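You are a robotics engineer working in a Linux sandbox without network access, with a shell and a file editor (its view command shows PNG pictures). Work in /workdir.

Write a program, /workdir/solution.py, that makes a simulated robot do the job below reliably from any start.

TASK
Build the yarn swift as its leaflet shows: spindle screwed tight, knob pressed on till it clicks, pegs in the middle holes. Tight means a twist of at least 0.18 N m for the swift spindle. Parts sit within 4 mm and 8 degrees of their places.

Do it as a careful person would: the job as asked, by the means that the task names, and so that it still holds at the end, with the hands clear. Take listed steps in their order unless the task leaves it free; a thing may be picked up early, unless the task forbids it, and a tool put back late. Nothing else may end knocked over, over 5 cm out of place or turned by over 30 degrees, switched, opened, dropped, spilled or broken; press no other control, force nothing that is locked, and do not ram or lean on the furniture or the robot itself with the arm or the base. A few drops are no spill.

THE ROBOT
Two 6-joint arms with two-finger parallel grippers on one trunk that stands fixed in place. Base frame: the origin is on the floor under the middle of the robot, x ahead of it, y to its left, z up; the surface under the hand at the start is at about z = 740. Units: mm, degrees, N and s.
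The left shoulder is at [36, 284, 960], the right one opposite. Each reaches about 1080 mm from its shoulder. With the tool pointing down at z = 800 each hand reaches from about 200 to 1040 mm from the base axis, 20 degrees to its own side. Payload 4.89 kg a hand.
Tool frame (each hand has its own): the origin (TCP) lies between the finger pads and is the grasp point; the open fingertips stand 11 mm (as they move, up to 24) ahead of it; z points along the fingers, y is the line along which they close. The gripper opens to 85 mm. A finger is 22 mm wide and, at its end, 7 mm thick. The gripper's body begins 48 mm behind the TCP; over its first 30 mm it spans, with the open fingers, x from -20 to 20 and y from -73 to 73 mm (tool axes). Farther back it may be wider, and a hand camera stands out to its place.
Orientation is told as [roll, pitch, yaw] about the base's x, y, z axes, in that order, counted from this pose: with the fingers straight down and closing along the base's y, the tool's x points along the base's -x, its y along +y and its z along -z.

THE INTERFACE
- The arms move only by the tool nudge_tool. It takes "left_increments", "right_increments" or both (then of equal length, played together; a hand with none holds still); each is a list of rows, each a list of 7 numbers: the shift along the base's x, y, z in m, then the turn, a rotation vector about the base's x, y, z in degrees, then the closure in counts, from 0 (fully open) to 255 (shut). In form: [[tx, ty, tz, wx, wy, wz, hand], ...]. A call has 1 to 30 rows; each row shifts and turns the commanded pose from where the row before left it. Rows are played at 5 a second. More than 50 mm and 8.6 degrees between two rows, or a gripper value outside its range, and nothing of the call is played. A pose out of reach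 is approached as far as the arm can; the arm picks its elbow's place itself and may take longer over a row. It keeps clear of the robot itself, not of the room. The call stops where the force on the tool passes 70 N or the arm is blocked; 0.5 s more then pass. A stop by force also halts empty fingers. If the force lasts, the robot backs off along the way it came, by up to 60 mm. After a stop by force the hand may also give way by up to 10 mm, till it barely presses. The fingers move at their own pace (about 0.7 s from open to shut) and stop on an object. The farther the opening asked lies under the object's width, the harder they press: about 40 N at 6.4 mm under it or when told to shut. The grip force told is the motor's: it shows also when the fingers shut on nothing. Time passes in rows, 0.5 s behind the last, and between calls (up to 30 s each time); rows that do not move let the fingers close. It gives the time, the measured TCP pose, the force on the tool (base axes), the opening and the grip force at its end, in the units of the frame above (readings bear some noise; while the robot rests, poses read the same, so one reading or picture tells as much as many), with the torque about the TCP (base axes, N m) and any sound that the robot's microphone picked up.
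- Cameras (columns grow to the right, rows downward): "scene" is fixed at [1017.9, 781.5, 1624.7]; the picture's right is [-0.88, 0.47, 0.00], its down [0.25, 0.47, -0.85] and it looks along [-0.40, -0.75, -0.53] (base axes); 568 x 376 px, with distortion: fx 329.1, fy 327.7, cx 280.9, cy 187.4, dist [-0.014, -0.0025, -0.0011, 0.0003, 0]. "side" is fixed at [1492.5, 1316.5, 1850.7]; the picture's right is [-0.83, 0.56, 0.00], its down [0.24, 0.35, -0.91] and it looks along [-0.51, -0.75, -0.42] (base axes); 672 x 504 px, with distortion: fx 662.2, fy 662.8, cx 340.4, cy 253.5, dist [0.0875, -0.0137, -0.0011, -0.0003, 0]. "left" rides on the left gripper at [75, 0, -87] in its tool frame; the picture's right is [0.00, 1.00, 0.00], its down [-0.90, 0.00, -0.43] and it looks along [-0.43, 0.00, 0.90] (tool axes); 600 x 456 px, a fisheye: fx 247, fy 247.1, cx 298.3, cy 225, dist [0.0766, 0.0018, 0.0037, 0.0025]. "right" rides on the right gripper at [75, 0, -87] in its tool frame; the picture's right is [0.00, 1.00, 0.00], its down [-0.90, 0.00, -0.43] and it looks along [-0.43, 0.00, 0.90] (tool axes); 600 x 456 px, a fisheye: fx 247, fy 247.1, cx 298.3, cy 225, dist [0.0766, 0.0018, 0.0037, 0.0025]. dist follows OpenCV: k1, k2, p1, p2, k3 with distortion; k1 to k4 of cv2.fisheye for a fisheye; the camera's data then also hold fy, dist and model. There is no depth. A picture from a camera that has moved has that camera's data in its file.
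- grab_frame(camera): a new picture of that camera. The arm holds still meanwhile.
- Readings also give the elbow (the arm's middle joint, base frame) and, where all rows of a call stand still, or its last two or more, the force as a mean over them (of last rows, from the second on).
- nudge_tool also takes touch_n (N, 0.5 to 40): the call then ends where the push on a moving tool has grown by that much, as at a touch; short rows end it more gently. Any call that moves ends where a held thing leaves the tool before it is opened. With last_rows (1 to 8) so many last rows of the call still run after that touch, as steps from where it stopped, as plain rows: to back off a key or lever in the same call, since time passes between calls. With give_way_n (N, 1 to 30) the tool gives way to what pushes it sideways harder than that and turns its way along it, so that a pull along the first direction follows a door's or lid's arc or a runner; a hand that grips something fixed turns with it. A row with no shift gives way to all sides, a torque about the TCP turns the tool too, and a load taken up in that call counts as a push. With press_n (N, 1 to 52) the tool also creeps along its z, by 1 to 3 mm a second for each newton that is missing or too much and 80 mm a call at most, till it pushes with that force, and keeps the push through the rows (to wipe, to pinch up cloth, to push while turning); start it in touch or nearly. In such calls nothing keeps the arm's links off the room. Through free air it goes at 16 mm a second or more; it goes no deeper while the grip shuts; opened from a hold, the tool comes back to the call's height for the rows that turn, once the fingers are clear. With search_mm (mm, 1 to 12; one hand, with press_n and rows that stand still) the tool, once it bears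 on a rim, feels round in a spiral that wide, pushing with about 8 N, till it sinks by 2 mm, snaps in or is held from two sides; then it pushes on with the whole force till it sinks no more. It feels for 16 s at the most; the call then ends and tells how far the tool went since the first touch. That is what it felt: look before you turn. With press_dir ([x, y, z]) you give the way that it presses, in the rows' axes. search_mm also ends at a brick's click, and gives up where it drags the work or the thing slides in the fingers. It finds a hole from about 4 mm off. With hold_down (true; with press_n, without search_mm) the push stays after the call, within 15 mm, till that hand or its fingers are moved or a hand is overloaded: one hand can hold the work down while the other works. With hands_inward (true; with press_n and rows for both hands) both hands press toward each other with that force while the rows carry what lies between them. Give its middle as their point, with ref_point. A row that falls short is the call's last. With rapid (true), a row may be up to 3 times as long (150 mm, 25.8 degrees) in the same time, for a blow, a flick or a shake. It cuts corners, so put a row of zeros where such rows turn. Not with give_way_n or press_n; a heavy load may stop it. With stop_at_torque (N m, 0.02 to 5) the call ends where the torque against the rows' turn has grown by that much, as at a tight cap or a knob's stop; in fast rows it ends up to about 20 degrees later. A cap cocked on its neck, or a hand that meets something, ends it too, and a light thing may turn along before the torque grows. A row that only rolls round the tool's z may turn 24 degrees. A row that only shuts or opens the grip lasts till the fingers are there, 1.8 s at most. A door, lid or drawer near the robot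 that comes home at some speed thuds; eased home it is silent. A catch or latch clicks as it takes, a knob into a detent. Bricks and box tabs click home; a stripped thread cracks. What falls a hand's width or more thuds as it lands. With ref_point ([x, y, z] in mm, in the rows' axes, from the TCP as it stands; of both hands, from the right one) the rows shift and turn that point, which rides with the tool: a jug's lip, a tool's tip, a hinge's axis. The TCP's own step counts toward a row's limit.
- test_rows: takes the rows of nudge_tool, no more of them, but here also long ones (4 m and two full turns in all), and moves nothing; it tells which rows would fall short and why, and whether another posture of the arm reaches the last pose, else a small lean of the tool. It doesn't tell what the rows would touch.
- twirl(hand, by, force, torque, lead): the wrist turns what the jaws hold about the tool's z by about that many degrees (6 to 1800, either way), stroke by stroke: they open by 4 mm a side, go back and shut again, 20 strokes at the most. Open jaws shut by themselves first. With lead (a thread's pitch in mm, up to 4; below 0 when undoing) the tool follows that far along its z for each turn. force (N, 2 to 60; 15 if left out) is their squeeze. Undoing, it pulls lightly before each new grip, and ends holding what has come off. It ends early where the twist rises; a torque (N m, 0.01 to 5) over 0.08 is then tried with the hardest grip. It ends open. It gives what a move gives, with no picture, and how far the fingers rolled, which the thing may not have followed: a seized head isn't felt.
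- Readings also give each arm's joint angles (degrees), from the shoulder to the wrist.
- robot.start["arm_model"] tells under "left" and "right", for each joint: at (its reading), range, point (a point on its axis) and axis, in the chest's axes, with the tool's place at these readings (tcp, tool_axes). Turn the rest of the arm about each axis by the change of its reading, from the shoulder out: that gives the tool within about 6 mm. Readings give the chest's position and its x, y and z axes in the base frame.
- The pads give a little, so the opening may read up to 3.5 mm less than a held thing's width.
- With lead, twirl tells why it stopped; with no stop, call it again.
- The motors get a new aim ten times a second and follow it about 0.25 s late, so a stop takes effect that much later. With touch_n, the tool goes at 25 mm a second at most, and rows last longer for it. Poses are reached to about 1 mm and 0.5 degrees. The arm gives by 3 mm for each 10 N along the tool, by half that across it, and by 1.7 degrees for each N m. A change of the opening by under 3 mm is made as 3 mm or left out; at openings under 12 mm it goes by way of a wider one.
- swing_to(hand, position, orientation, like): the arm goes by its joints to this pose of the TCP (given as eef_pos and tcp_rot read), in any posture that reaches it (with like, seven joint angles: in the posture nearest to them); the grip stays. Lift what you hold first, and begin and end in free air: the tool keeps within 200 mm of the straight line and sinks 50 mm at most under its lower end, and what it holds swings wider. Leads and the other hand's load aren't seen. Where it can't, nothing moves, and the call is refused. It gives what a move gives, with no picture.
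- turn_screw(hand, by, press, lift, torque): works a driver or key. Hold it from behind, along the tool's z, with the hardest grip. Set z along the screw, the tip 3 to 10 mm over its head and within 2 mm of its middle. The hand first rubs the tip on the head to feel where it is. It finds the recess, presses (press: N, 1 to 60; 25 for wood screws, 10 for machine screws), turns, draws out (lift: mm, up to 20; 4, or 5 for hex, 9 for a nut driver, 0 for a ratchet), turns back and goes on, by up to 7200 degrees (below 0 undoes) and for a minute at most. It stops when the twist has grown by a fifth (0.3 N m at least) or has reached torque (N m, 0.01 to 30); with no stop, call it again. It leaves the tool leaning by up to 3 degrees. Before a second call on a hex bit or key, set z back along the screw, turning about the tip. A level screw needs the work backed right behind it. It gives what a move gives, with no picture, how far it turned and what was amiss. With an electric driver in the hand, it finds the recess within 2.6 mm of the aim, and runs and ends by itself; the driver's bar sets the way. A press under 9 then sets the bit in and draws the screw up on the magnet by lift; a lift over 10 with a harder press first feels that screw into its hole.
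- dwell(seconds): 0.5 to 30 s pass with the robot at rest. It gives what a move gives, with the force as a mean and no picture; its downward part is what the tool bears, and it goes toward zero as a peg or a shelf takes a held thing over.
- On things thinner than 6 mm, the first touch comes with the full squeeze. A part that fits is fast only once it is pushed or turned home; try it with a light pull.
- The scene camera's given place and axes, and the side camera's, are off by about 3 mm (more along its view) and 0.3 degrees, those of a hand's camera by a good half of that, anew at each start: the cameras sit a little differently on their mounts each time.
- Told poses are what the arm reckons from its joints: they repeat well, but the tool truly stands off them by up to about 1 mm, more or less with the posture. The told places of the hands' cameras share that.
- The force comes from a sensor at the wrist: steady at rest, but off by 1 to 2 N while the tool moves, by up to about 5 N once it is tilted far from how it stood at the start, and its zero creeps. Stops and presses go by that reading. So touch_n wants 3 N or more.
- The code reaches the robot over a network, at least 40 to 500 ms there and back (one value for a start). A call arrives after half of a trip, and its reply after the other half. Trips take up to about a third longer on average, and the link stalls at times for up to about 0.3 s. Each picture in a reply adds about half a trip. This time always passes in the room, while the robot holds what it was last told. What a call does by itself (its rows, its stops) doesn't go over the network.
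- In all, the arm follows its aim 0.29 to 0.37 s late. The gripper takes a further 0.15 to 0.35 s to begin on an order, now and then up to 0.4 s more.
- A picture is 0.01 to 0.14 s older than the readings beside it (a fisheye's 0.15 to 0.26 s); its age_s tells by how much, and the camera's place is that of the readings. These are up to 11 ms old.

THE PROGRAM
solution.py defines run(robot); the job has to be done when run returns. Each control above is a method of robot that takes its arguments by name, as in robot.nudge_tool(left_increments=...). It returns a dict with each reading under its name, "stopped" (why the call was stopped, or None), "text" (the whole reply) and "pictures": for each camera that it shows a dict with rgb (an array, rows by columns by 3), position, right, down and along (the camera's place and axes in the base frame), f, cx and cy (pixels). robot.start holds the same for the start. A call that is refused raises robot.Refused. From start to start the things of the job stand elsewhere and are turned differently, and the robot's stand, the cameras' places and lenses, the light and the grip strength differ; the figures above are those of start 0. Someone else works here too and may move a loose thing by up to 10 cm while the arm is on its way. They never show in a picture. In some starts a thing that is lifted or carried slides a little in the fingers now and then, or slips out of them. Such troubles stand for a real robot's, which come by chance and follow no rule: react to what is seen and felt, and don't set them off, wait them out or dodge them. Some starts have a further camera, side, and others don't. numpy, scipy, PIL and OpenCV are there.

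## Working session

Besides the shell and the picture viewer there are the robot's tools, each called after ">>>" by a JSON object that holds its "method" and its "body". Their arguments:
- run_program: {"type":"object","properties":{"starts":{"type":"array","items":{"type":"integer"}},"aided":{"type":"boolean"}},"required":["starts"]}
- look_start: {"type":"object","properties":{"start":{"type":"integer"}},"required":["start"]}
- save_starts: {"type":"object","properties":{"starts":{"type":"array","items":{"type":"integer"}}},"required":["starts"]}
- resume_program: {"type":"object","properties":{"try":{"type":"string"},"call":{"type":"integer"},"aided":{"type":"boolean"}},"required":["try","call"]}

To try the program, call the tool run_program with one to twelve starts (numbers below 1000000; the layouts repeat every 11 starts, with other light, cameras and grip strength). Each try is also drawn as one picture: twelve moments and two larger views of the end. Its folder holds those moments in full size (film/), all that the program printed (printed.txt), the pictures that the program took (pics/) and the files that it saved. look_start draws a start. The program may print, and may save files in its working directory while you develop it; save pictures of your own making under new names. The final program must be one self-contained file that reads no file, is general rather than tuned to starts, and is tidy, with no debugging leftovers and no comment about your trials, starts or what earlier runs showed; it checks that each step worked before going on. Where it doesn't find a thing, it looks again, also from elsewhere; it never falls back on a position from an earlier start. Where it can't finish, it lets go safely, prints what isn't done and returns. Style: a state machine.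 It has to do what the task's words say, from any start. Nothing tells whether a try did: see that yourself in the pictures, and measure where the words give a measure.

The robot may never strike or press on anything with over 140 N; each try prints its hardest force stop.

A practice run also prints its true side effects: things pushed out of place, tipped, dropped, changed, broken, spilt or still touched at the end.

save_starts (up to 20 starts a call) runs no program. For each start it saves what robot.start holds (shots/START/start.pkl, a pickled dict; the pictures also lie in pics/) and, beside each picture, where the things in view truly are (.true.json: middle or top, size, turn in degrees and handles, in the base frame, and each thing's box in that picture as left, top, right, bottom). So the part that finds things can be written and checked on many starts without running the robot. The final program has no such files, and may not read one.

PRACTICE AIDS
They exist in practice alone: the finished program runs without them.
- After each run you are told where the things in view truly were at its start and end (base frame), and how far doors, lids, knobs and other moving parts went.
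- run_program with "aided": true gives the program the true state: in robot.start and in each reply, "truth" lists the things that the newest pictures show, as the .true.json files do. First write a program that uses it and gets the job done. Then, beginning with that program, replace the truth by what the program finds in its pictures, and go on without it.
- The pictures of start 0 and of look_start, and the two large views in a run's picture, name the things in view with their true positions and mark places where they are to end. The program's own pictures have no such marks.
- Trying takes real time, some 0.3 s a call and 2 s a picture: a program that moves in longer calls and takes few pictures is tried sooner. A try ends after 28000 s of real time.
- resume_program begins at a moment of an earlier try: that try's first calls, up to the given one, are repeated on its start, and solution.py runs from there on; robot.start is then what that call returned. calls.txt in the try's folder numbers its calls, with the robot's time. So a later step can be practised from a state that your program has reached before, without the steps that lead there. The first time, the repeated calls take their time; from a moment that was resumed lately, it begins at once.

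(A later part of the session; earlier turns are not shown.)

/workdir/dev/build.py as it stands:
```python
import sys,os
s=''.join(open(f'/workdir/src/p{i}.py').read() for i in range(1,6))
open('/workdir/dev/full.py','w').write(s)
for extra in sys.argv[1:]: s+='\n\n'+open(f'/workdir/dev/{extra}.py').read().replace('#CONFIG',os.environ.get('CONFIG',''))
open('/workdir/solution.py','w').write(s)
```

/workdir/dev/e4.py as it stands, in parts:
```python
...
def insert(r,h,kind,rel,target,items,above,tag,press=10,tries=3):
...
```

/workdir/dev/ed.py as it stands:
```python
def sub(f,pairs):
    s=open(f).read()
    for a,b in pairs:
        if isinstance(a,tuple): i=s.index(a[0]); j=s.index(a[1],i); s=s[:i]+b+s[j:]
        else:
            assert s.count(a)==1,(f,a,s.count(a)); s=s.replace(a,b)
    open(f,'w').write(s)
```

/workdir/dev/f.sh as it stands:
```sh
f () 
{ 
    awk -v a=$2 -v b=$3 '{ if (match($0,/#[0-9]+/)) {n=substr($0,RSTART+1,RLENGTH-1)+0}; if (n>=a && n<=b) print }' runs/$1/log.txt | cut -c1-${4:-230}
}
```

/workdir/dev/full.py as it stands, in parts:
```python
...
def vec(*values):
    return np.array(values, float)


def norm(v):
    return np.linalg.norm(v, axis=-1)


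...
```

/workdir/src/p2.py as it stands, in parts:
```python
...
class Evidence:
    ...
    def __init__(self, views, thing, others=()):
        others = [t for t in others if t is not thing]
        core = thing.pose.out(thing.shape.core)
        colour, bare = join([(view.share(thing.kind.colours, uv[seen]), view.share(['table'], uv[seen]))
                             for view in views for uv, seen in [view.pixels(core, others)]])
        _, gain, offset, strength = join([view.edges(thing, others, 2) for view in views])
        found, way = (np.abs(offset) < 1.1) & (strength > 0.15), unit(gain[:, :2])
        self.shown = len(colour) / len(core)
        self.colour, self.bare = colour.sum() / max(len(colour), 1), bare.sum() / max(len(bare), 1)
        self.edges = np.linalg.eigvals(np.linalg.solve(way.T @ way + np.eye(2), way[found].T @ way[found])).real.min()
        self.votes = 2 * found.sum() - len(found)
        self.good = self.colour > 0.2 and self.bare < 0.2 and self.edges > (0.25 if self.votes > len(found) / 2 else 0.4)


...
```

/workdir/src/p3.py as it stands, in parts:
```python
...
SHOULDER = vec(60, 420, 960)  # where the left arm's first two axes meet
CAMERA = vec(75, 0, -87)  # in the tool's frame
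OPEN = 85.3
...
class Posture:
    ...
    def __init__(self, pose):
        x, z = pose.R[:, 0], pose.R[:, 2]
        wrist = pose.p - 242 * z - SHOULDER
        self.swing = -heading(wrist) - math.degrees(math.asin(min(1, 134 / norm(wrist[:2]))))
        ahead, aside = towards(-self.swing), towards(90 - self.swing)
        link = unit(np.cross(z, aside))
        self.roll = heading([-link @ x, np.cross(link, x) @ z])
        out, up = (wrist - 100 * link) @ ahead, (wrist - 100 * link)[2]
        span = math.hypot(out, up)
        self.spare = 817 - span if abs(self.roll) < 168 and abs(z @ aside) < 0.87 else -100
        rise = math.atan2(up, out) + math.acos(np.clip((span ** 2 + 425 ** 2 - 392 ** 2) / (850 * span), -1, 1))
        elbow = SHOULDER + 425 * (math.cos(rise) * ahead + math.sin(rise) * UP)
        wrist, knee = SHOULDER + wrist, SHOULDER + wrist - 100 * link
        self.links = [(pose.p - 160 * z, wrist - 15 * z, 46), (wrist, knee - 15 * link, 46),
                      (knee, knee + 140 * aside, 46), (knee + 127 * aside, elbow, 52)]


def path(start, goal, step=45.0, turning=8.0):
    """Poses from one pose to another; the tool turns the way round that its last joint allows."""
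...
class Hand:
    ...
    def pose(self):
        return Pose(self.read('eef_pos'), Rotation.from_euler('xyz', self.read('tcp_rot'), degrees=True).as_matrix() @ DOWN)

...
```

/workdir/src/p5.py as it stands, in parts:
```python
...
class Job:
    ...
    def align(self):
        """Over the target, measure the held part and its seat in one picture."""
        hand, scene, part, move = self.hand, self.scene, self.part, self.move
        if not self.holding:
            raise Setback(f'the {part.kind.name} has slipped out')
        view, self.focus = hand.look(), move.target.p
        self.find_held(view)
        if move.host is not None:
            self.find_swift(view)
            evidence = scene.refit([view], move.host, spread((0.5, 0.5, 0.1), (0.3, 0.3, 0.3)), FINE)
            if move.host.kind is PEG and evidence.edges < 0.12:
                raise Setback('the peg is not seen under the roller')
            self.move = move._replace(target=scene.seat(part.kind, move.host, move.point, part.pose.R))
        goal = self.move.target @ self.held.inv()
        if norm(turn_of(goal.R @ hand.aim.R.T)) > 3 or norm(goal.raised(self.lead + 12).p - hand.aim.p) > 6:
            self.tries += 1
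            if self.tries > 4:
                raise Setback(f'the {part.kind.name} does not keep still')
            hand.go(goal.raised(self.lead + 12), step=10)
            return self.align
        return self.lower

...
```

View /tmp/a.png

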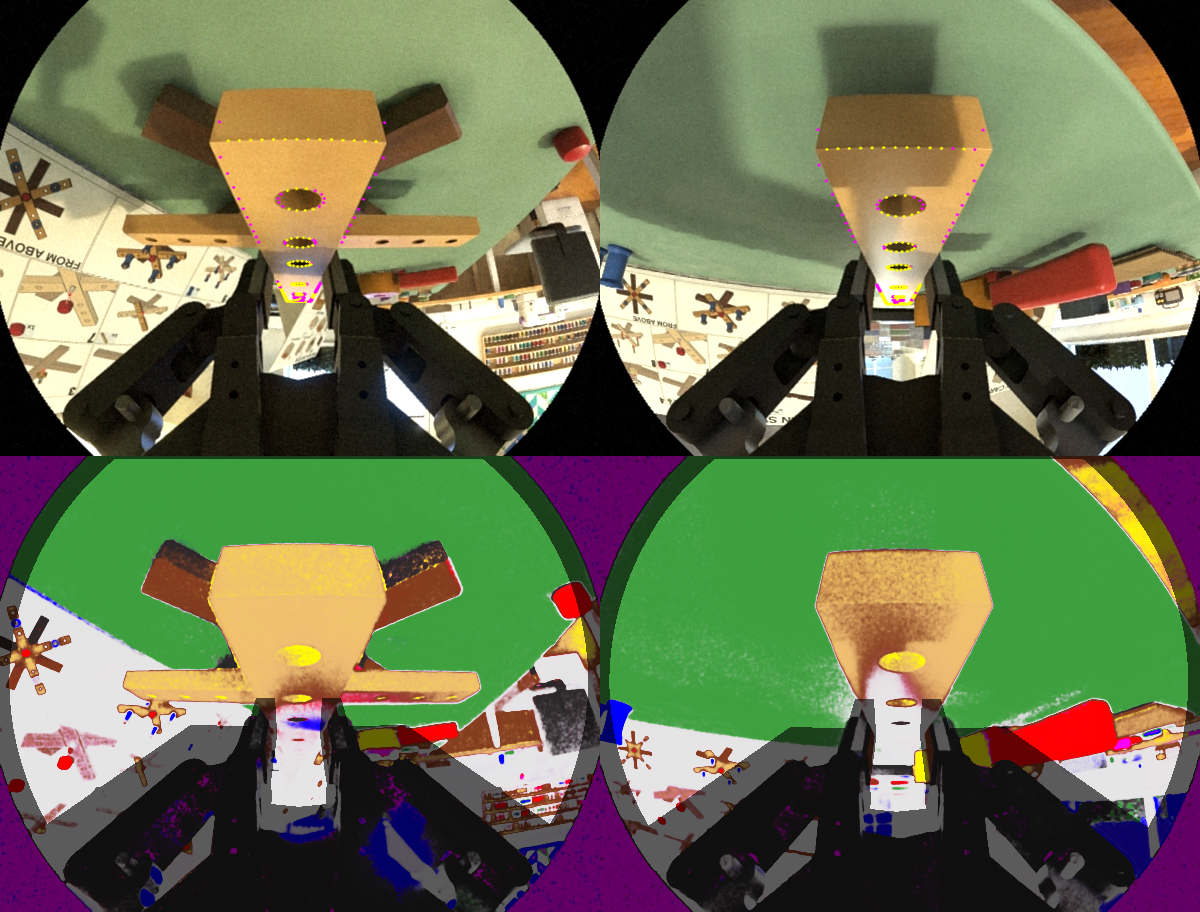

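```bash
cd /workdir && . dev/f.sh; g(){ f $1 $2 $3 200 | grep -v "swift lower"| cut -c1-260; echo; }; g 023_start102 79 108; g 023_start102 362 390| head -14; g 023_start105 56 85 | head -14;  g 023_start104 291 316 | grep -v BAD
```

```text
#79 t=128.5 count_in upper foot
#79 t=128.5 choose upper foot
#79 t=128.5 examine spindle
      refit spindle [579.8 -52.2 754.6] d [0. 0. 0.] w [0. 0. 0.] shown 1.0 col 0.80 bare 0.14 edges 0.36 votes -8 BAD err [-4.4 -2.1 -0.5] ttilt 90
      refit spindle [579.8 -52.2 754.6] d [0. 0. 0.] w [0. 0. 0.] shown 1.0 col 0.80 bare 0.14 edges 0.36 votes -8 BAD err [-4.4 -2.1 -0.5] ttilt 90
   SETBACK #83 in examine: the spindle is not seen where it lay
#83 t=134.3 recover spindle
#83 t=134.3 survey spindle
      refit spindle [735.   44.8 774. ] d [0. 0. 0.] w [0. 0. 0.] shown 4.2 col 0.03 bare 0.02 edges 0.09 votes -450 BAD err [144.  101.8  28.6] ttilt 90
      refit spindle [735.   44.8 774. ] d [0. 0. 0.] w [0. 0. 0.] shown 4.2 col 0.03 bare 0.02 edges 0.09 votes -448 BAD err [144.  101.8  28.6] ttilt 90
      detect: missing [] clutter 988 [('leaflet', [623.0, -142.0, 741.0], 28), ('peg block', [437.0, 20.0, 754.0], 0), ('lower arm', [900.0, 50.0, 749.0], 0), ('upper arm', [990.0, 32.0, 749.0], 180),
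#101 t=156.1 calibrate spindle
      mount [-0.25, 1.49, -0.89] [-0.0, -0.09, 0.0]
#101 t=156.1 choose spindle
#101 t=156.1 examine spindle
      refit spindle [585.7 -52.  754.4] d [ 3.1 -2.4 -1.7] w [-6.5 -6.7  1.3] shown 1.0 col 0.85 bare 0.02 edges 0.66 votes 53  err [ 1.6 -1.4  1.1] ttilt 90
      refit spindle [585.7 -52.  755. ] d [-0.   0.   0.6] w [-0.5 -0.5  0.2] shown 1.0 col 0.83 bare 0.02 edges 0.67 votes 62  err [ 1.6 -1.4  1.9] ttilt 90
#104 t=169.3 plan spindle
      FIT [585.7 -52.  755. ] -> [735.   44.8 774. ] width 29 spare 16 lean 34 roll -8
#104 t=169.3 pick spindle
      refit spindle [584.8 -50.6 755.7] d [-0.9  1.4  0.7] w [ 8.6  9.5 -1.8] shown 1.0 col 0.90 bare 0.01 edges 0.85 votes 96  err [ 0.6 -0.3  0.4] ttilt 90
      refit spindle [584.7 -50.6 755.4] d [-0.   0.  -0.3] w [ 0.2  0.2 -0. ] shown 1.0 col 0.90 bare 0.01 edges 0.84 votes 94  err [ 0.6 -0.3  0.1] ttilt 90
#108 t=175.9 plan spindle
      SHIFT [584.7 -50.6 755.4] -> [584.  -60.  754.4] width 66 spare 16 lean 0 roll 77
#108 t=175.9 pick spindle
      refit spindle [584.3 -49.9 755.1] d [-0.4  0.7 -0.3] w [-1.5 -1.5  0.6] shown 1.0 col 0.80 bare 0.00 edges 0.77 votes 104  err [0.3 0.5 0.1] ttilt 90
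      refit spindle [584.4 -49.8 755. ] d [ 0.   0.  -0.1] w [-0. -0.  0.] shown 1.0 col 0.80 bare 0.00 edges 0.76 votes 102  err [0.3 0.5 0.1] ttilt 90

#362 t=599.6 choose knob
#362 t=599.6 examine peg
      refit peg [437.8  69.4 766. ] d [0. 0. 0.] w [0. 0. 0.] shown 0.7 col 0.76 bare 0.00 edges 0.33 votes 38 BAD err [-0.2  0.3  0.5] ttilt 0
      refit peg [437.8  69.4 766. ] d [0. 0. 0.] w [0. 0. 0.] shown 0.7 col 0.76 bare 0.00 edges 0.33 votes 38 BAD err [-0.2  0.3  0.5] ttilt 0
   SETBACK #366 in examine: the peg is not seen where it lay
#366 t=605.5 recover peg
#366 t=605.5 survey peg
      refit peg [788.  -31.3 800. ] d [0. 0. 0.] w [0. 0. 0.] shown 2.9 col 0.47 bare 0.17 edges 0.18 votes -154 BAD err [351.  -10.4  34.5] ttilt 0
      refit peg [788.  -31.3 800. ] d [0. 0. 0.] w [0. 0. 0.] shown 2.9 col 0.48 bare 0.17 edges 0.18 votes -161 BAD err [351.1 -10.2  34.5] ttilt 0
      refit peg [683.6 115.4 800. ] d [0. 0. 0.] w [0. 0. 0.] shown 4.0 col 0.44 bare 0.17 edges 0.18 votes -222 BAD err [245.6   1.3  34.5] ttilt 0
      refit peg [683.6 115.4 800. ] d [0. 0. 0.] w [0. 0. 0.] shown 4.0 col 0.44 bare 0.16 edges 0.17 votes -234 BAD err [245.7   1.4  34.5] ttilt 0
      refit peg [662.2 -10.7 800. ] d [0. 0. 0.] w [0. 0. 0.] shown 3.7 col 0.57 bare 0.11 edges 0.18 votes -250 BAD err [225.3  10.2  34.5] ttilt 0
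      refit peg [662.2 -10.7 800. ] d [0. 0. 0.] w [0. 0. 0.] shown 3.7 col 0.57 bare 0.10 edges 0.15 votes -258 BAD err [225.3  10.4  34.5] ttilt 0
      refit peg [808.6  94.  800. ] d [0. 0. 0.] w [0. 0. 0.] shown 3.7 col 0.47 bare 0.25 edges 0.18 votes -215 BAD err [370.7 -20.1  34.5] ttilt 0
#58 t=100.3 plan lower foot
      FIT [ 653.  -147.9  749.8] -> [ 664. -108.  750.] width 32 spare 16 lean 0 roll -40
#58 t=100.3 pick lower foot
      refit lower foot [ 653.  -147.9  749.8] d [0. 0. 0.] w [0. 0. 0.] shown 0.9 col 0.92 bare 0.00 edges 0.36 votes 70 BAD err [-1.   0.1 -0.2] yaw -0.5 ttilt 0
      refit lower foot [ 653.  -147.9  749.8] d [0. 0. 0.] w [0. 0. 0.] shown 0.9 col 0.92 bare 0.00 edges 0.36 votes 70 BAD err [-1.   0.1 -0.2] yaw -0.5 ttilt 0
   SETBACK #62 in pick: the lower foot is not seen where it lay
#62 t=105.9 recover lower foot
#62 t=105.9 survey lower foot
      detect: missing [] clutter 566 [('leaflet', [622.0, -305.0, 740.0], 28), ('peg block', [499.0, -68.0, 753.0], 0), ('lower arm', [920.0, -30.0, 748.0], 0), ('upper arm', [1054.0, -52.0, 748.0], 1
#81 t=129.5 calibrate lower foot
      mount [0.32, -0.92, -2.55] [-0.05, 0.05, 0.04]
#81 t=129.5 choose lower foot
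#81 t=129.5 examine lower foot
      refit lower foot [ 652.9 -147.6  749.7] d [ 0.  -0.2  0.5] w [ 0.  -0.  -0.1] shown 1.0 col 0.93 bare 0.00 edges 0.81 votes 200  err [-1.1  0.4 -0.3] yaw -0.4 ttilt 0
#291 t=503.5 carry knob
      #292 506.7 {} p [619.5 131.4 856.4] F [0.1, 0.7, -0.2] M [-0.12, 0.02, 0.01] gap 0.0 | stopped in row 11 (left hand): the held thing left the tool; the commanded pose is now the measured one
   SETBACK #292 in carry: the hand did not get there: stopped in row 11 (left hand): the held thing left the tool; the commanded pose is now the measured one
#292 t=506.7 recover knob
#292 t=506.7 survey knob
      detect: missing [] clutter 526 [('leaflet', [769.0, -194.0, 740.0], 28), ('peg block', [480.0, 12.0, 753.0], 0), ('peg', [478.0, 17.0, 766.0], 0), ('peg', [493.0, -25.0, 766.0], 0), ('peg', [463
#311 t=532.1 calibrate knob
      mount [1.41, 0.61, 0.33] [-0.07, -0.06, -0.11]
#311 t=532.1 choose knob
#311 t=532.1 examine knob
      refit knob [468.7 165.7 749.9] d [ 1.  -1.1 -0.2] w [-0. -0. -0.] shown 1.0 col 0.99 bare 0.00 edges 0.74 votes 38  err [ 0.6 -0.3 -0.1] ttilt 0
      refit knob [468.7 165.7 749.9] d [ 0. -0. -0.] w [-0. -0. -0.] shown 1.0 col 0.99 bare 0.00 edges 0.74 votes 38  err [ 0.6 -0.3 -0.1] ttilt 0
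#314 t=543.6 plan knob
      FIT [468.7 165.7 749.9] -> [655.1 -26.2 813.3] width 26 spare 16 lean 20 roll 12
#314 t=543.6 pick knob
      refit knob [469.  165.7 749.9] d [0.2 0.1 0. ] w [-0. -0.  0.] shown 1.0 col 0.98 bare 0.00 edges 0.73 votes 33  err [ 0.9 -0.3 -0.1] ttilt 0
      refit knob [469.  165.8 749.9] d [ 0.  0. -0.] w [-0. -0.  0.] shown 1.0 col 0.97 bare 0.00 edges 0.74 votes 35  err [ 0.9 -0.2 -0.1] ttilt 0
```

```bash
cd /workdir && . dev/f.sh; g(){ f $1 $2 $3 200 | cut -c1-175; echo; }; g 023_start100 126 142 | awk '!/BAD/';  g 023_start107 240 248 | awk '!/BAD/'; g 023_start102 150 157 | awk '!/BAD/'
```

```text
      #129 219.2 {'touch_n': 6} p [433.2 -93.1 765.9] F [-2.9, 0.3, 0.7] M [0.17, -0.21, 0.37] gap 45.2 | 
      refit spindle [ 437.8 -106.9  754.4] d [ 0.1 -0.2 -0.1] w [0.5 0.2 0.4] shown 1.0 col 0.77 bare 0.00 edges 0.65 votes 63  err [-1.4 -0.9 -0.6] ttilt 90
      gap 30.0 held [-1.2  0.2 18.6]
#133 t=223.3 carry spindle
#135 t=232.1 align spindle
      refit spindle [ 440.8 -230.7  796.9] d [ 1.2 -0.7  1. ] w [ 0. -0. -0.] shown 1.0 col 0.78 bare 0.00 edges 0.75 votes 56  err [ 0.8 -0.7  0.5] ttilt 1
      refit spindle [ 439.2 -228.4  797.8] d [-0.3  1.6  1.9] w [ 0.7  0.3 -0.1] shown 1.0 col 0.79 bare 0.00 edges 0.90 votes 83  err [-0.7  1.5  1.4] ttilt 1
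      refit spindle [ 439.1 -228.3  797.9] d [0.3 0.7 2.9] w [-3.4 -2.4 -0.1] shown 1.0 col 0.79 bare 0.00 edges 0.85 votes 83  err [-0.8  1.6  1.5] ttilt 1
      refit spindle [ 439.7 -229.1  797.5] d [-0.5  2.   0.5] w [ 4.7  3.  -0.1] shown 1.0 col 0.79 bare 0.00 edges 0.88 votes 77  err [-0.3  0.8  1.1] ttilt 1
      refit spindle [ 439.2 -228.6  796.1] d [ 1.4 -1.2  2.2] w [-2.4 -1.6 -0. ] shown 1.0 col 0.82 bare 0.00 edges 0.49 votes 19  err [ 0.   0.2 -0.4] ttilt 1
      refit spindle [ 440.  -229.7  798.5] d [-1.   2.7 -0.2] w [ 4.2  2.6 -0.1] shown 1.0 col 0.80 bare 0.00 edges 0.57 votes 48  err [-0.6  1.3  2. ] ttilt 1
      refit spindle [ 440.9 -231.   795.7] d [0.6 0.1 2.7] w [-3.4 -2.6 -0.2] shown 1.0 col 0.81 bare 0.00 edges 0.46 votes 31  err [-0.   0.3 -0.8] ttilt 1
      refit spindle [ 441.  -231.1  796.8] d [-0.1  1.2  2.1] w [9.1 6.  0. ] shown 1.0 col 0.78 bare 0.00 edges 0.77 votes 63  err [ 0.9 -1.   0.4] ttilt 1
      refit spindle [ 435.9 -224.   787.9] d [-1.9  3.3  2. ] w [-5.9 -3.2  0.5] shown 1.0 col 0.83 bare 0.00 edges 0.42 votes -9  err [-3.6  5.3 -8.5] ttilt 1
      swift lower foot [ 439.2 -228.   750.2] yaw 127.2 d [-0.3  0.8  0.4] w [-0.   0.  -0.1] edges 0.93  err [-0.8  0.   0.2] yaw 0.2 ttilt 0
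      refit upper foot [ 438.9 -228.4  750.6] d [-0.2 -0.   0.1] w [-0.2 -0.   0.1] shown 0.9 col 0.85 bare 0.00 edges 0.74 votes 103  err [-0.1  0.6  0.6] yaw 0.1 ttilt 0
#137 t=233.2 lower spindle
      #139 236.6 {'touch_n': 5} p [ 433.1 -221.   798. ] F [-2.0, -0.6, 0.8] M [0.17, -0.26, 0.19] gap 30.0 | stopped in row 4 (left hand): the force on the tool changed by as
      #140 238.0 {'touch_n': 6} p [ 433.1 -221.   798. ] F [-1.7, -0.5, 1.5] M [0.12, -0.25, 0.17] gap 30.0 | stopped in row 3 (left hand): the force on the tool changed by as
      #141 244.1 {'press_n': 10, 'search_mm': 3.5} p [ 429.5 -219.7  788.1] F [-1.9, -0.3, 1.7] M [0.24, -0.27, 0.22] gap 30.0 | the left tool went since the first touch: [-3.
      high [-3.1  0.5  1.6]
#141 t=244.1 release spindle
      swift lower foot [ 436.5 -228.4  750. ] yaw 128.0 d [-2.7 -0.4 -0.2] w [ 0.  -0.   0.8] edges 0.77  err [-0.5  0.6 -0. ] yaw 0.0 ttilt 0
      refit spindle [ 437.2 -230.1  774.1] d [ 0.9 -1.3  0.1] w [0.1 0.2 0. ] shown 0.9 col 0.71 bare 0.01 edges 0.70 votes 102  err [ 0.2 -1.1 -0.3] ttilt 0

#240 t=425.3 carry lower arm
#241 t=430.9 align lower arm
      refit lower arm [737.6 104.1 830.8] d [-0.  0.  0.] w [-0.  -0.   0.1] shown 0.8 col 0.71 bare 0.01 edges 0.63 votes 126  err [-0.4  0.1  0.8] yaw 0.2 ttilt 0
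      swift lower foot [737.5 102.  749.9] yaw 58.5 d [ 0.5  0.2 -0.1] w [0.  0.  0.1] edges 0.32  err [ 0.5 -1.  -0.1] yaw 1.5 ttilt 0
#243 t=431.9 lower lower arm
      #245 435.7 {'touch_n': 5} p [746.7  70.3 829.7] F [1.3, 0.0, -1.3] M [-0.11, 0.14, -0.03] gap 28.1 | stopped in row 6 (left hand): the force on the tool changed by as mu
      #246 437.0 {'touch_n': 6} p [746.7  70.3 829.6] F [1.4, 0.4, -1.0] M [-0.17, 0.19, -0.04] gap 28.1 | stopped in row 3 (left hand): the force on the tool changed by as mu
      #247 442.5 {'press_n': 10, 'search_mm': 3.5} p [745.1  68.  811.2] F [2.1, 0.5, 0.4] M [-0.09, 0.25, -0.07] gap 28.1 | the left tool went since the first touch: [-1.5, -
      high [-0.8 -2.  -0.1]
#247 t=442.5 release lower arm
      swift lower foot [737.  101.  749.9] yaw 58.5 d [-0.5 -1.1  0. ] w [-0.  -0.  -0.1] edges 0.03  err [ 0.  -1.  -0.1] yaw 1.5 ttilt 0
      refit lower arm [736.3 102.6 792.4] d [-0.5 -0.6  0.4] w [ 0.   0.1 -0.2] shown 0.8 col 0.80 bare 0.01 edges 0.82 votes 166  err [-0.7  0.6  0.4] yaw 0.3 ttilt 0

#151 t=233.4 carry spindle
#152 t=240.4 align spindle
      refit spindle [734.4  44.7 796.4] d [-0.3 -0.1  0.2] w [-0.1 -0.1 -0. ] shown 1.0 col 0.79 bare 0.00 edges 0.83 votes 68  err [ 0.4 -0.3  1. ] ttilt 1
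      swift lower foot [736.3  46.8 750.2] yaw 81.0 d [ 1.5  1.6 -0.2] w [ 0.   0.  -0.1] edges 0.88  err [0.3 2.8 0.2] yaw -0.0 ttilt 0
      refit upper foot [736.5  46.2 750.4] d [-0.1 -0.1 -0. ] w [-0.1  0.1  0.1] shown 0.9 col 0.82 bare 0.00 edges 0.77 votes 110  err [0.5 2.2 0.4] yaw 0.0 ttilt 0
#154 t=241.3 lower spindle
      #157 245.0 {'touch_n': 5} p [735.9  57.6 796.5] F [0.8, -0.5, 1.1] M [0.12, 0.01, -0.14] gap 30.0 | stopped in row 3 (left hand): the force on the tool changed by as muc
```

```bash
cd /workdir && python3 - <<'E'
import sys; sys.path.insert(0,'dev')
from ed import sub
sub('src/p2.py',[
("""        self.good = self.colour > 0.2 and self.bare < 0.2 and self.edges > (0.25 if self.votes > len(found) / 2 else 0.4)
""","""        sharp = self.votes > len(found) / 4
        coloured = self.colour > 0.2 or (sharp and self.edges > 0.6)  # glare can wash the colour out
        self.good = coloured and self.bare < 0.2 and self.edges > (0.25 if sharp else 0.4)
"""),
])
sub('src/p3.py',[
("""CAMERA = vec(75, 0, -87)""","""BEAM = vec(120, 960)  # x and z of the front edge of the beam that carries the arms
CAMERA = vec(75, 0, -87)"""),
("""        self.spare = 817 - span if abs(self.roll) < 168 and abs(z @ aside) < 0.87 else -100
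""",""),
("""        self.links = [(pose.p - 160""","""        from_beam = norm(np.maximum(np.array([wrist, knee])[:, ::2] - BEAM, 0)).min()
        self.spare = 817 - span if abs(self.roll) < 168 and abs(z @ aside) < 0.87 and from_beam > 85 else -100
        self.links = [(pose.p - 160"""),
])
sub('src/p5.py',[
("evidence.edges < 0.12","evidence.votes < -25"),
])
E
python3 dev/build.py
(OMP_NUM_THREADS=1 timeout 560 python3 dev/dry.py 0 1 2 3 4 5 > /tmp/d1b.txt 2>&1 &); OMP_NUM_THREADS=1 timeout 560 python3 dev/dry.py 6 7 8 10 12 31 > /tmp/d2b.txt 2>&1; sleep 10; cat /tmp/d1b.txt /tmp/d2b.txt | grep -v "shift\|drag\|is built"
```

```text
start 0 moves 17 time 831 pics 103 cpu 15
start 1 moves 18 time 857 pics 108 cpu 16
start 2 moves 17 time 811 pics 100 cpu 18
start 3 moves 16 time 795 pics 95 cpu 14
start 4 moves 16 time 787 pics 95 cpu 15
start 5 moves 16 time 769 pics 95 cpu 15
start 6 moves 18 time 851 pics 108 cpu 16
start 7 moves 19 time 942 pics 113 cpu 21
start 8 moves 17 time 832 pics 103 cpu 16
start 10 moves 16 time 806 pics 98 cpu 13
start 12 moves 18 time 850 pics 108 cpu 16
start 31 moves 17 time 823 pics 103 cpu 15
```

```bash
cd /workdir && CONFIG="_DROPS={'peg':0.35,'roller':0.3,'knob':0.6,'washer':0.4,'spindle':0.4,'upper foot':0.4,'lower arm':0.4,'upper arm':0.4,'lower foot':0.3}" python3 dev/build.py dbg
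```

```text
(no output)
```

>>> {"method": "run_program", "body": {"starts": [108,109,110,111,112,113], "aided": true}}

```text
start 108: the program ran to its end; ended at 998 s after 420 calls; force stops 0; side effects: none; picture: runs/024_start108/film.png
truly, at the start (base frame, mm): lower swift foot middle [620.0, 16.0, 750.0], turned 159.0 degrees; upper swift foot middle [801.0, -16.0, 750.0], turned -103.0 degrees; bearing washer middle [621.0, -110.0, 744.0], turned -176.0 degrees; swift arm middle [893.0, -29.0, 748.0], turned -86.0 degrees; swift arm middle [974.0, 16.0, 748.0], turned -100.0 degrees; swift peg middle [454.0, 51.0, 788.0], turned 175.0 degrees; yarn roller middle [336.0, -210.0, 762.0], turned -177.0 degrees; swift peg middle [451.0, 6.0, 788.0], turned 175.0 degrees; yarn roller middle [367.0, -4.0, 762.0], turned -146.0 degrees; swift peg middle [447.0, -39.0, 788.0], turned 175.0 degrees; yarn roller middle [475.0, 126.0, 762.0], turned 142.0 degrees; swift peg middle [443.0, -84.0, 788.0], turned 175.0 degrees; yarn roller middle [330.0, 69.0, 762.0], turned 1.0 degrees; swift spindle middle [560.0, -170.0, 755.0], turned -15.0 degrees; swift knob middle [550.0, 136.0, 750.0], turned 70.0 degrees; yarn swift leaflet middle [673.0, -352.0, 873.0], turned 178.0 degrees
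truly, at the end (base frame, mm): lower swift foot middle [631.0, -19.0, 750.0], turned 134.0 degrees; upper swift foot middle [634.0, -22.0, 755.0], turned -136.0 degrees; bearing washer middle [621.0, -110.0, 744.0], turned -176.0 degrees; swift arm middle [893.0, -29.0, 748.0], turned -86.0 degrees; swift arm middle [974.0, 16.0, 748.0], turned -100.0 degrees; swift peg middle [454.0, 51.0, 788.0], turned 175.0 degrees; yarn roller middle [336.0, -210.0, 762.0], turned -177.0 degrees; swift peg middle [451.0, 6.0, 788.0], turned 175.0 degrees; yarn roller middle [367.0, -4.0, 762.0], turned -146.0 degrees; swift peg middle [447.0, -39.0, 788.0], turned 175.0 degrees; yarn roller middle [475.0, 126.0, 762.0], turned 142.0 degrees; swift peg middle [443.0, -84.0, 788.0], turned 175.0 degrees; yarn roller middle [330.0, 69.0, 762.0], turned 1.0 degrees; swift spindle middle [494.0, -222.0, 755.0], turned -127.0 degrees; swift knob middle [550.0, 136.0, 750.0], turned 70.0 degrees; peg block middle [446.0, -44.0, 753.0], turned 175.0 degrees
Setback: the hand did not get there: TEST DROP.
Setback: the spindle is no longer where it was.
Setback: the spindle is not to be seen.
Setback: the spindle is not to be seen.
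Setback: the spindle is not to be seen.
Setback: the spindle is not to be seen.
Setback: the spindle is not to be seen.
Setback: the spindle is not to be seen.
Setback: the spindle is not to be seen.
Setback: there is no place to look from.
Setback: there is no place to look from.
Setback: there is no place to look from.
Setback: there is no place to look from.
Setback: there is no place to look from.
Not done: the spindle is not fitted; the washer is not fitted; the lower arm is not fitted; the upper arm is not fitted; the knob is not fitted; the peg is not fitted; the roller is not fitted; the spindle is not tight; the knob has not clicked.

start 109: the program ran to its end; ended at 1235 s after 637 calls; force stops 0; side effects: none; picture: runs/024_start109/film.png
truly, at the start (base frame, mm): lower swift foot middle [728.0, -61.0, 750.0], turned 26.0 degrees; upper swift foot middle [897.0, 13.0, 750.0], turned -91.0 degrees; bearing washer middle [771.0, 64.0, 744.0], turned -19.0 degrees; swift arm middle [949.0, 66.0, 748.0], turned -88.0 degrees; swift arm middle [1006.0, 73.0, 748.0], turned -89.0 degrees; swift peg middle [476.0, 171.0, 788.0], turned -175.0 degrees; yarn roller middle [366.0, -80.0, 762.0], turned 93.0 degrees; swift peg middle [481.0, 126.0, 788.0], turned -175.0 degrees; yarn roller middle [581.0, 49.0, 762.0], turned 45.0 degrees; swift peg middle [485.0, 81.0, 788.0], turned -175.0 degrees; yarn roller middle [367.0, 112.0, 762.0], turned -16.0 degrees; swift peg middle [489.0, 36.0, 788.0], turned -175.0 degrees; yarn roller middle [556.0, -104.0, 762.0], turned 31.0 degrees; swift spindle middle [437.0, -137.0, 755.0], turned -36.0 degrees; swift knob middle [638.0, 187.0, 750.0], turned -95.0 degrees; yarn swift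 leaflet middle [785.0, -267.0, 873.0], turned -173.0 degrees
truly, at the end (base frame, mm): lower swift foot middle [713.0, 3.0, 750.0], turned -2.0 degrees; upper swift foot middle [713.0, 3.0, 750.0], turned -92.0 degrees; bearing washer middle [713.0, 2.0, 780.0], turned -20.0 degrees; swift arm middle [713.0, 3.0, 792.0], turned -137.0 degrees; swift arm middle [713.0, 3.0, 792.0], turned -47.0 degrees; swift peg middle [476.0, 171.0, 788.0], turned -175.0 degrees; yarn roller middle [366.0, -80.0, 762.0], turned 93.0 degrees; swift peg middle [481.0, 126.0, 788.0], turned -175.0 degrees; yarn roller middle [581.0, 49.0, 762.0], turned 45.0 degrees; swift peg middle [485.0, 81.0, 788.0], turned -175.0 degrees; yarn roller middle [367.0, 112.0, 762.0], turned -16.0 degrees; swift peg middle [489.0, 36.0, 788.0], turned -175.0 degrees; yarn roller middle [556.0, -104.0, 762.0], turned 31.0 degrees; swift spindle middle [713.0, 3.0, 777.0], turned 30.0 degrees; swift knob middle [703.0, 26.0, 810.0], turned -104.0 degrees; peg block middle [485.0, 76.0, 753.0], turned -175.0 degrees
Setback: the hand did not get there: TEST DROP.
Setback: the hand did not get there: stopped in row 12 (left hand): the held thing left the tool; the commanded pose is now the measured one.
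Setback: the peg is not seen where it lay.
Setback: the hand did not get there: TEST DROP.
Setback: there is no way to take the knob.
Setback: the knob is not seen where it lay.
Setback: the knob is not seen where it lay.
Setback: the knob is not seen where it lay.
Setback: the knob is not seen where it lay.
Setback: the knob is not seen where it lay.
Setback: the knob is not seen where it lay.
Setback: the knob is not seen where it lay.
Setback: the knob is not seen where it lay.
Setback: the knob is not seen where it lay.
Setback: the knob is not seen where it lay.
Setback: the knob is not seen where it lay.
Not done: the knob is not fitted; the peg is not fitted; the roller is not fitted; the knob has not clicked.

start 110: the program ran to its end; ended at 904 s after 542 calls; force stops 0; side effects: none; picture: runs/024_start110/film.png
truly, at the start (base frame, mm): lower swift foot middle [703.0, -40.0, 750.0], turned 167.0 degrees; upper swift foot middle [779.0, -172.0, 750.0], turned 23.0 degrees; bearing washer middle [681.0, 42.0, 744.0], turned 103.0 degrees; swift arm middle [948.0, -43.0, 748.0], turned -89.0 degrees; swift arm middle [1050.0, -77.0, 748.0], turned -89.0 degrees; swift peg middle [524.0, -20.0, 788.0], turned -179.0 degrees; yarn roller middle [597.0, -144.0, 762.0], turned -145.0 degrees; swift peg middle [525.0, -65.0, 788.0], turned -179.0 degrees; yarn roller middle [607.0, -209.0, 762.0], turned -23.0 degrees; swift peg middle [525.0, -110.0, 788.0], turned -179.0 degrees; yarn roller middle [354.0, -18.0, 762.0], turned -67.0 degrees; swift peg middle [526.0, -155.0, 788.0], turned -179.0 degrees; yarn roller middle [413.0, -154.0, 762.0], turned -66.0 degrees; swift spindle middle [403.0, -243.0, 755.0], turned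 -25.0 degrees; swift knob middle [523.0, 67.0, 750.0], turned 121.0 degrees; yarn swift leaflet middle [668.0, -400.0, 873.0], turned -172.0 degrees
truly, at the end (base frame, mm): lower swift foot middle [703.0, -40.0, 750.0], turned 153.0 degrees; upper swift foot middle [703.0, -40.0, 750.0], turned 64.0 degrees; bearing washer middle [703.0, -40.0, 780.0], turned 113.0 degrees; swift arm middle [703.0, -40.0, 792.0], turned -67.0 degrees; swift arm middle [704.0, -40.0, 792.0], turned -157.0 degrees; swift peg middle [524.0, -20.0, 788.0], turned -179.0 degrees; yarn roller middle [597.0, -144.0, 762.0], turned -145.0 degrees; swift peg middle [525.0, -65.0, 788.0], turned -179.0 degrees; yarn roller middle [607.0, -209.0, 762.0], turned -23.0 degrees; swift peg middle [525.0, -110.0, 788.0], turned -179.0 degrees; yarn roller middle [354.0, -18.0, 762.0], turned -67.0 degrees; swift peg middle [526.0, -155.0, 788.0], turned -179.0 degrees; yarn roller middle [413.0, -154.0, 762.0], turned -66.0 degrees; swift spindle middle [703.0, -40.0, 777.0], turned -16.0 degrees; swift knob middle [664.0, -15.0, 770.0], turned 119.0 degrees; peg block middle [525.0, -115.0, 753.0], turned -179.0 degrees
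Setback: the hand did not get there: TEST DROP.
Setback: the hand did not get there: TEST DROP.
Setback: there is no way to take the knob.
Setback: the knob is not seen where it lay.
Setback: there is no way to take the knob.
Setback: there is no way to take the knob.
Setback: the knob is not seen where it lay.
Setback: there is no way to take the knob.
Setback: there is no way to take the knob.
Setback: there is no way to take the knob.
Not done: the knob is not fitted; the peg is not fitted; the roller is not fitted; the knob has not clicked.

start 111: the program ran to its end; ended at 1125 s after 620 calls; force stops 0; side effects: none; picture: runs/024_start111/film.png
truly, at the start (base frame, mm): lower swift foot middle [665.0, 112.0, 750.0], turned 107.0 degrees; upper swift foot middle [830.0, 85.0, 750.0], turned 77.0 degrees; bearing washer middle [753.0, 154.0, 744.0], turned -76.0 degrees; swift arm middle [946.0, 32.0, 748.0], turned -91.0 degrees; swift arm middle [1028.0, 53.0, 748.0], turned -101.0 degrees; swift peg middle [517.0, 101.0, 788.0], turned -176.0 degrees; yarn roller middle [696.0, -80.0, 762.0], turned 60.0 degrees; swift peg middle [520.0, 57.0, 788.0], turned -176.0 degrees; yarn roller middle [621.0, -50.0, 762.0], turned 159.0 degrees; swift peg middle [522.0, 12.0, 788.0], turned -176.0 degrees; yarn roller middle [751.0, -55.0, 762.0], turned -92.0 degrees; swift peg middle [525.0, -33.0, 788.0], turned -176.0 degrees; yarn roller middle [452.0, 102.0, 762.0], turned -27.0 degrees; swift spindle middle [453.0, -127.0, 755.0], turned 167.0 degrees; swift knob middle [522.0, 164.0, 750.0], turned 140.0 degrees; peg block middle [523.0, 7.0, 753.0], turned -176.0 degrees
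truly, at the end (base frame, mm): lower swift foot middle [686.0, 92.0, 750.0], turned 88.0 degrees; upper swift foot middle [686.0, 92.0, 750.0], turned -2.0 degrees; bearing washer middle [686.0, 93.0, 780.0], turned 50.0 degrees; swift arm middle [686.0, 93.0, 792.0], turned -47.0 degrees; swift arm middle [686.0, 93.0, 792.0], turned -137.0 degrees; swift peg middle [517.0, 101.0, 788.0], turned -176.0 degrees; yarn roller middle [696.0, -80.0, 762.0], turned 60.0 degrees; swift peg middle [520.0, 57.0, 788.0], turned -176.0 degrees; yarn roller middle [621.0, -50.0, 762.0], turned 159.0 degrees; swift peg middle [522.0, 12.0, 788.0], turned -176.0 degrees; yarn roller middle [751.0, -55.0, 762.0], turned -92.0 degrees; swift peg middle [525.0, -33.0, 788.0], turned -176.0 degrees; yarn roller middle [452.0, 102.0, 762.0], turned -27.0 degrees; swift spindle middle [686.0, 92.0, 777.0], turned 102.0 degrees; swift knob middle [642.0, 185.0, 753.0], turned 145.0 degrees; peg block middle [523.0, 7.0, 753.0], turned -176.0 degrees
Setback: the upper foot is no longer where it was.
Setback: the hand did not get there: TEST DROP.
Setback: the hand did not get there: TEST DROP.
Setback: the knob is not seen where it lay.
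Setback: there is no way to take the knob.
Setback: the knob is not seen where it lay.
Setback: the knob is not seen where it lay.
Setback: there is no way to take the knob.
Setback: the knob is not seen where it lay.
Setback: the knob is not seen where it lay.
Setback: there is no way to take the knob.
Setback: the knob is not seen where it lay.
Setback: the knob is not seen where it lay.
Not done: the knob is not fitted; the peg is not fitted; the roller is not fitted; the knob has not clicked.

start 112: the program ran to its end; ended at 982 s after 541 calls; force stops 0; side effects: swift knob on the floor; picture: runs/024_start112/film.png
truly, at the start (base frame, mm): lower swift foot middle [750.0, -40.0, 750.0], turned -103.0 degrees; upper swift foot middle [831.0, 44.0, 750.0], turned -92.0 degrees; bearing washer middle [520.0, 135.0, 744.0], turned 96.0 degrees; swift arm middle [896.0, -116.0, 748.0], turned -92.0 degrees; swift arm middle [963.0, -21.0, 748.0], turned -90.0 degrees; swift peg middle [471.0, 56.0, 788.0], turned 178.0 degrees; yarn roller middle [409.0, 115.0, 762.0], turned -21.0 degrees; swift peg middle [469.0, 11.0, 788.0], turned 178.0 degrees; yarn roller middle [651.0, -66.0, 762.0], turned 64.0 degrees; swift peg middle [467.0, -34.0, 788.0], turned 178.0 degrees; yarn roller middle [539.0, -95.0, 762.0], turned -14.0 degrees; swift peg middle [465.0, -79.0, 788.0], turned 178.0 degrees; yarn roller middle [600.0, 28.0, 762.0], turned 98.0 degrees; swift spindle middle [362.0, -209.0, 755.0], turned 171.0 degrees; swift knob middle [589.0, 143.0, 750.0], turned 101.0 degrees; yarn swift leaflet middle [632.0, -343.0, 873.0], turned -171.0 degrees
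truly, at the end (base frame, mm): lower swift foot middle [728.0, 15.0, 750.0], turned -116.0 degrees; upper swift foot middle [728.0, 15.0, 750.0], turned -26.0 degrees; bearing washer middle [728.0, 15.0, 780.0], turned 96.0 degrees; swift arm middle [728.0, 15.0, 792.0], turned -76.0 degrees; swift arm middle [728.0, 15.0, 792.0], turned -166.0 degrees; swift peg middle [471.0, 56.0, 788.0], turned 178.0 degrees; yarn roller middle [409.0, 115.0, 762.0], turned -21.0 degrees; swift peg middle [469.0, 11.0, 788.0], turned 178.0 degrees; yarn roller middle [607.0, -108.0, 762.0], turned 64.0 degrees; swift peg middle [467.0, -34.0, 788.0], turned 178.0 degrees; yarn roller middle [539.0, -95.0, 762.0], turned -14.0 degrees; swift peg middle [465.0, -79.0, 788.0], turned 178.0 degrees; yarn roller middle [600.0, 28.0, 762.0], turned 98.0 degrees; swift spindle middle [728.0, 15.0, 777.0], turned 92.0 degrees; swift knob middle [1878.0, 896.0, 13.0], turned -102.0 degrees; peg block middle [467.0, -39.0, 753.0], turned 178.0 degrees
Setback: the hand did not get there: TEST DROP.
Setback: the hand did not get there: TEST DROP.
Setback: there is no way to take the knob.
Setback: the knob is not seen where it lay.
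Setback: the knob is not seen where it lay.
Setback: there is no way to take the knob.
Setback: there is no way to take the knob.
Setback: the knob is not seen where it lay.
Setback: there is no way to take the knob.
Setback: the knob is not seen where it lay.
Setback: the knob is not seen where it lay.
Not done: the knob is not fitted; the peg is not fitted; the roller is not fitted; the knob has not clicked.

start 113: the program ran to its end; ended at 1522 s after 854 calls; force stops 0; side effects: none; picture: runs/024_start113/film.png
truly, at the start (base frame, mm): lower swift foot middle [681.0, 140.0, 750.0], turned -14.0 degrees; upper swift foot middle [839.0, 59.0, 750.0], turned -89.0 degrees; bearing washer middle [510.0, -36.0, 744.0], turned 154.0 degrees; swift arm middle [902.0, 48.0, 748.0], turned -93.0 degrees; swift arm middle [992.0, 31.0, 748.0], turned -86.0 degrees; swift peg middle [438.0, 114.0, 788.0], turned 180.0 degrees; yarn roller middle [594.0, 20.0, 762.0], turned 166.0 degrees; swift peg middle [438.0, 69.0, 788.0], turned 180.0 degrees; yarn roller middle [467.0, 169.0, 762.0], turned -63.0 degrees; swift peg middle [438.0, 24.0, 788.0], turned 180.0 degrees; yarn roller middle [303.0, -200.0, 762.0], turned 58.0 degrees; swift peg middle [437.0, -21.0, 788.0], turned 180.0 degrees; yarn roller middle [356.0, 191.0, 762.0], turned 106.0 degrees; swift spindle middle [591.0, -57.0, 755.0], turned 46.0 degrees; swift knob middle [522.0, 145.0, 750.0], turned 177.0 degrees; yarn swift leaflet middle [613.0, -237.0, 873.0], turned 174.0 degrees
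truly, at the end (base frame, mm): lower swift foot middle [732.0, 58.0, 750.0], turned -96.0 degrees; upper swift foot middle [733.0, 58.0, 750.0], turned -6.0 degrees; bearing washer middle [733.0, 57.0, 780.0], turned 165.0 degrees; swift arm middle [732.0, 58.0, 792.0], turned -143.0 degrees; swift arm middle [732.0, 58.0, 792.0], turned -52.0 degrees; swift peg middle [661.0, 3.0, 822.0], turned -180.0 degrees; yarn roller middle [660.0, 3.0, 826.0], turned -147.0 degrees; swift peg middle [804.0, 112.0, 822.0], turned -168.0 degrees; yarn roller middle [788.0, -13.0, 826.0], turned -155.0 degrees; swift peg middle [676.0, 128.0, 822.0], turned -154.0 degrees; yarn roller middle [804.0, 113.0, 826.0], turned 113.0 degrees; swift peg middle [788.0, -13.0, 822.0], turned -147.0 degrees; yarn roller middle [676.0, 128.0, 826.0], turned 100.0 degrees; swift spindle middle [732.0, 58.0, 777.0], turned -88.0 degrees; swift knob middle [732.0, 57.0, 811.0], turned 180.0 degrees; peg block middle [438.0, 19.0, 753.0], turned 180.0 degrees
Setback: the hand did not get there: TEST DROP.
Setback: the washer is no longer where it was.
Setback: the hand did not get there: TEST DROP.
Setback: the hand did not get there: TEST DROP.
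Setback: the hand did not get there: TEST DROP.
Setback: the hand did not get there: TEST DROP.
Setback: the hand did not get there: TEST DROP.
Setback: the hand did not get there: TEST DROP.
The yarn swift is built.
```

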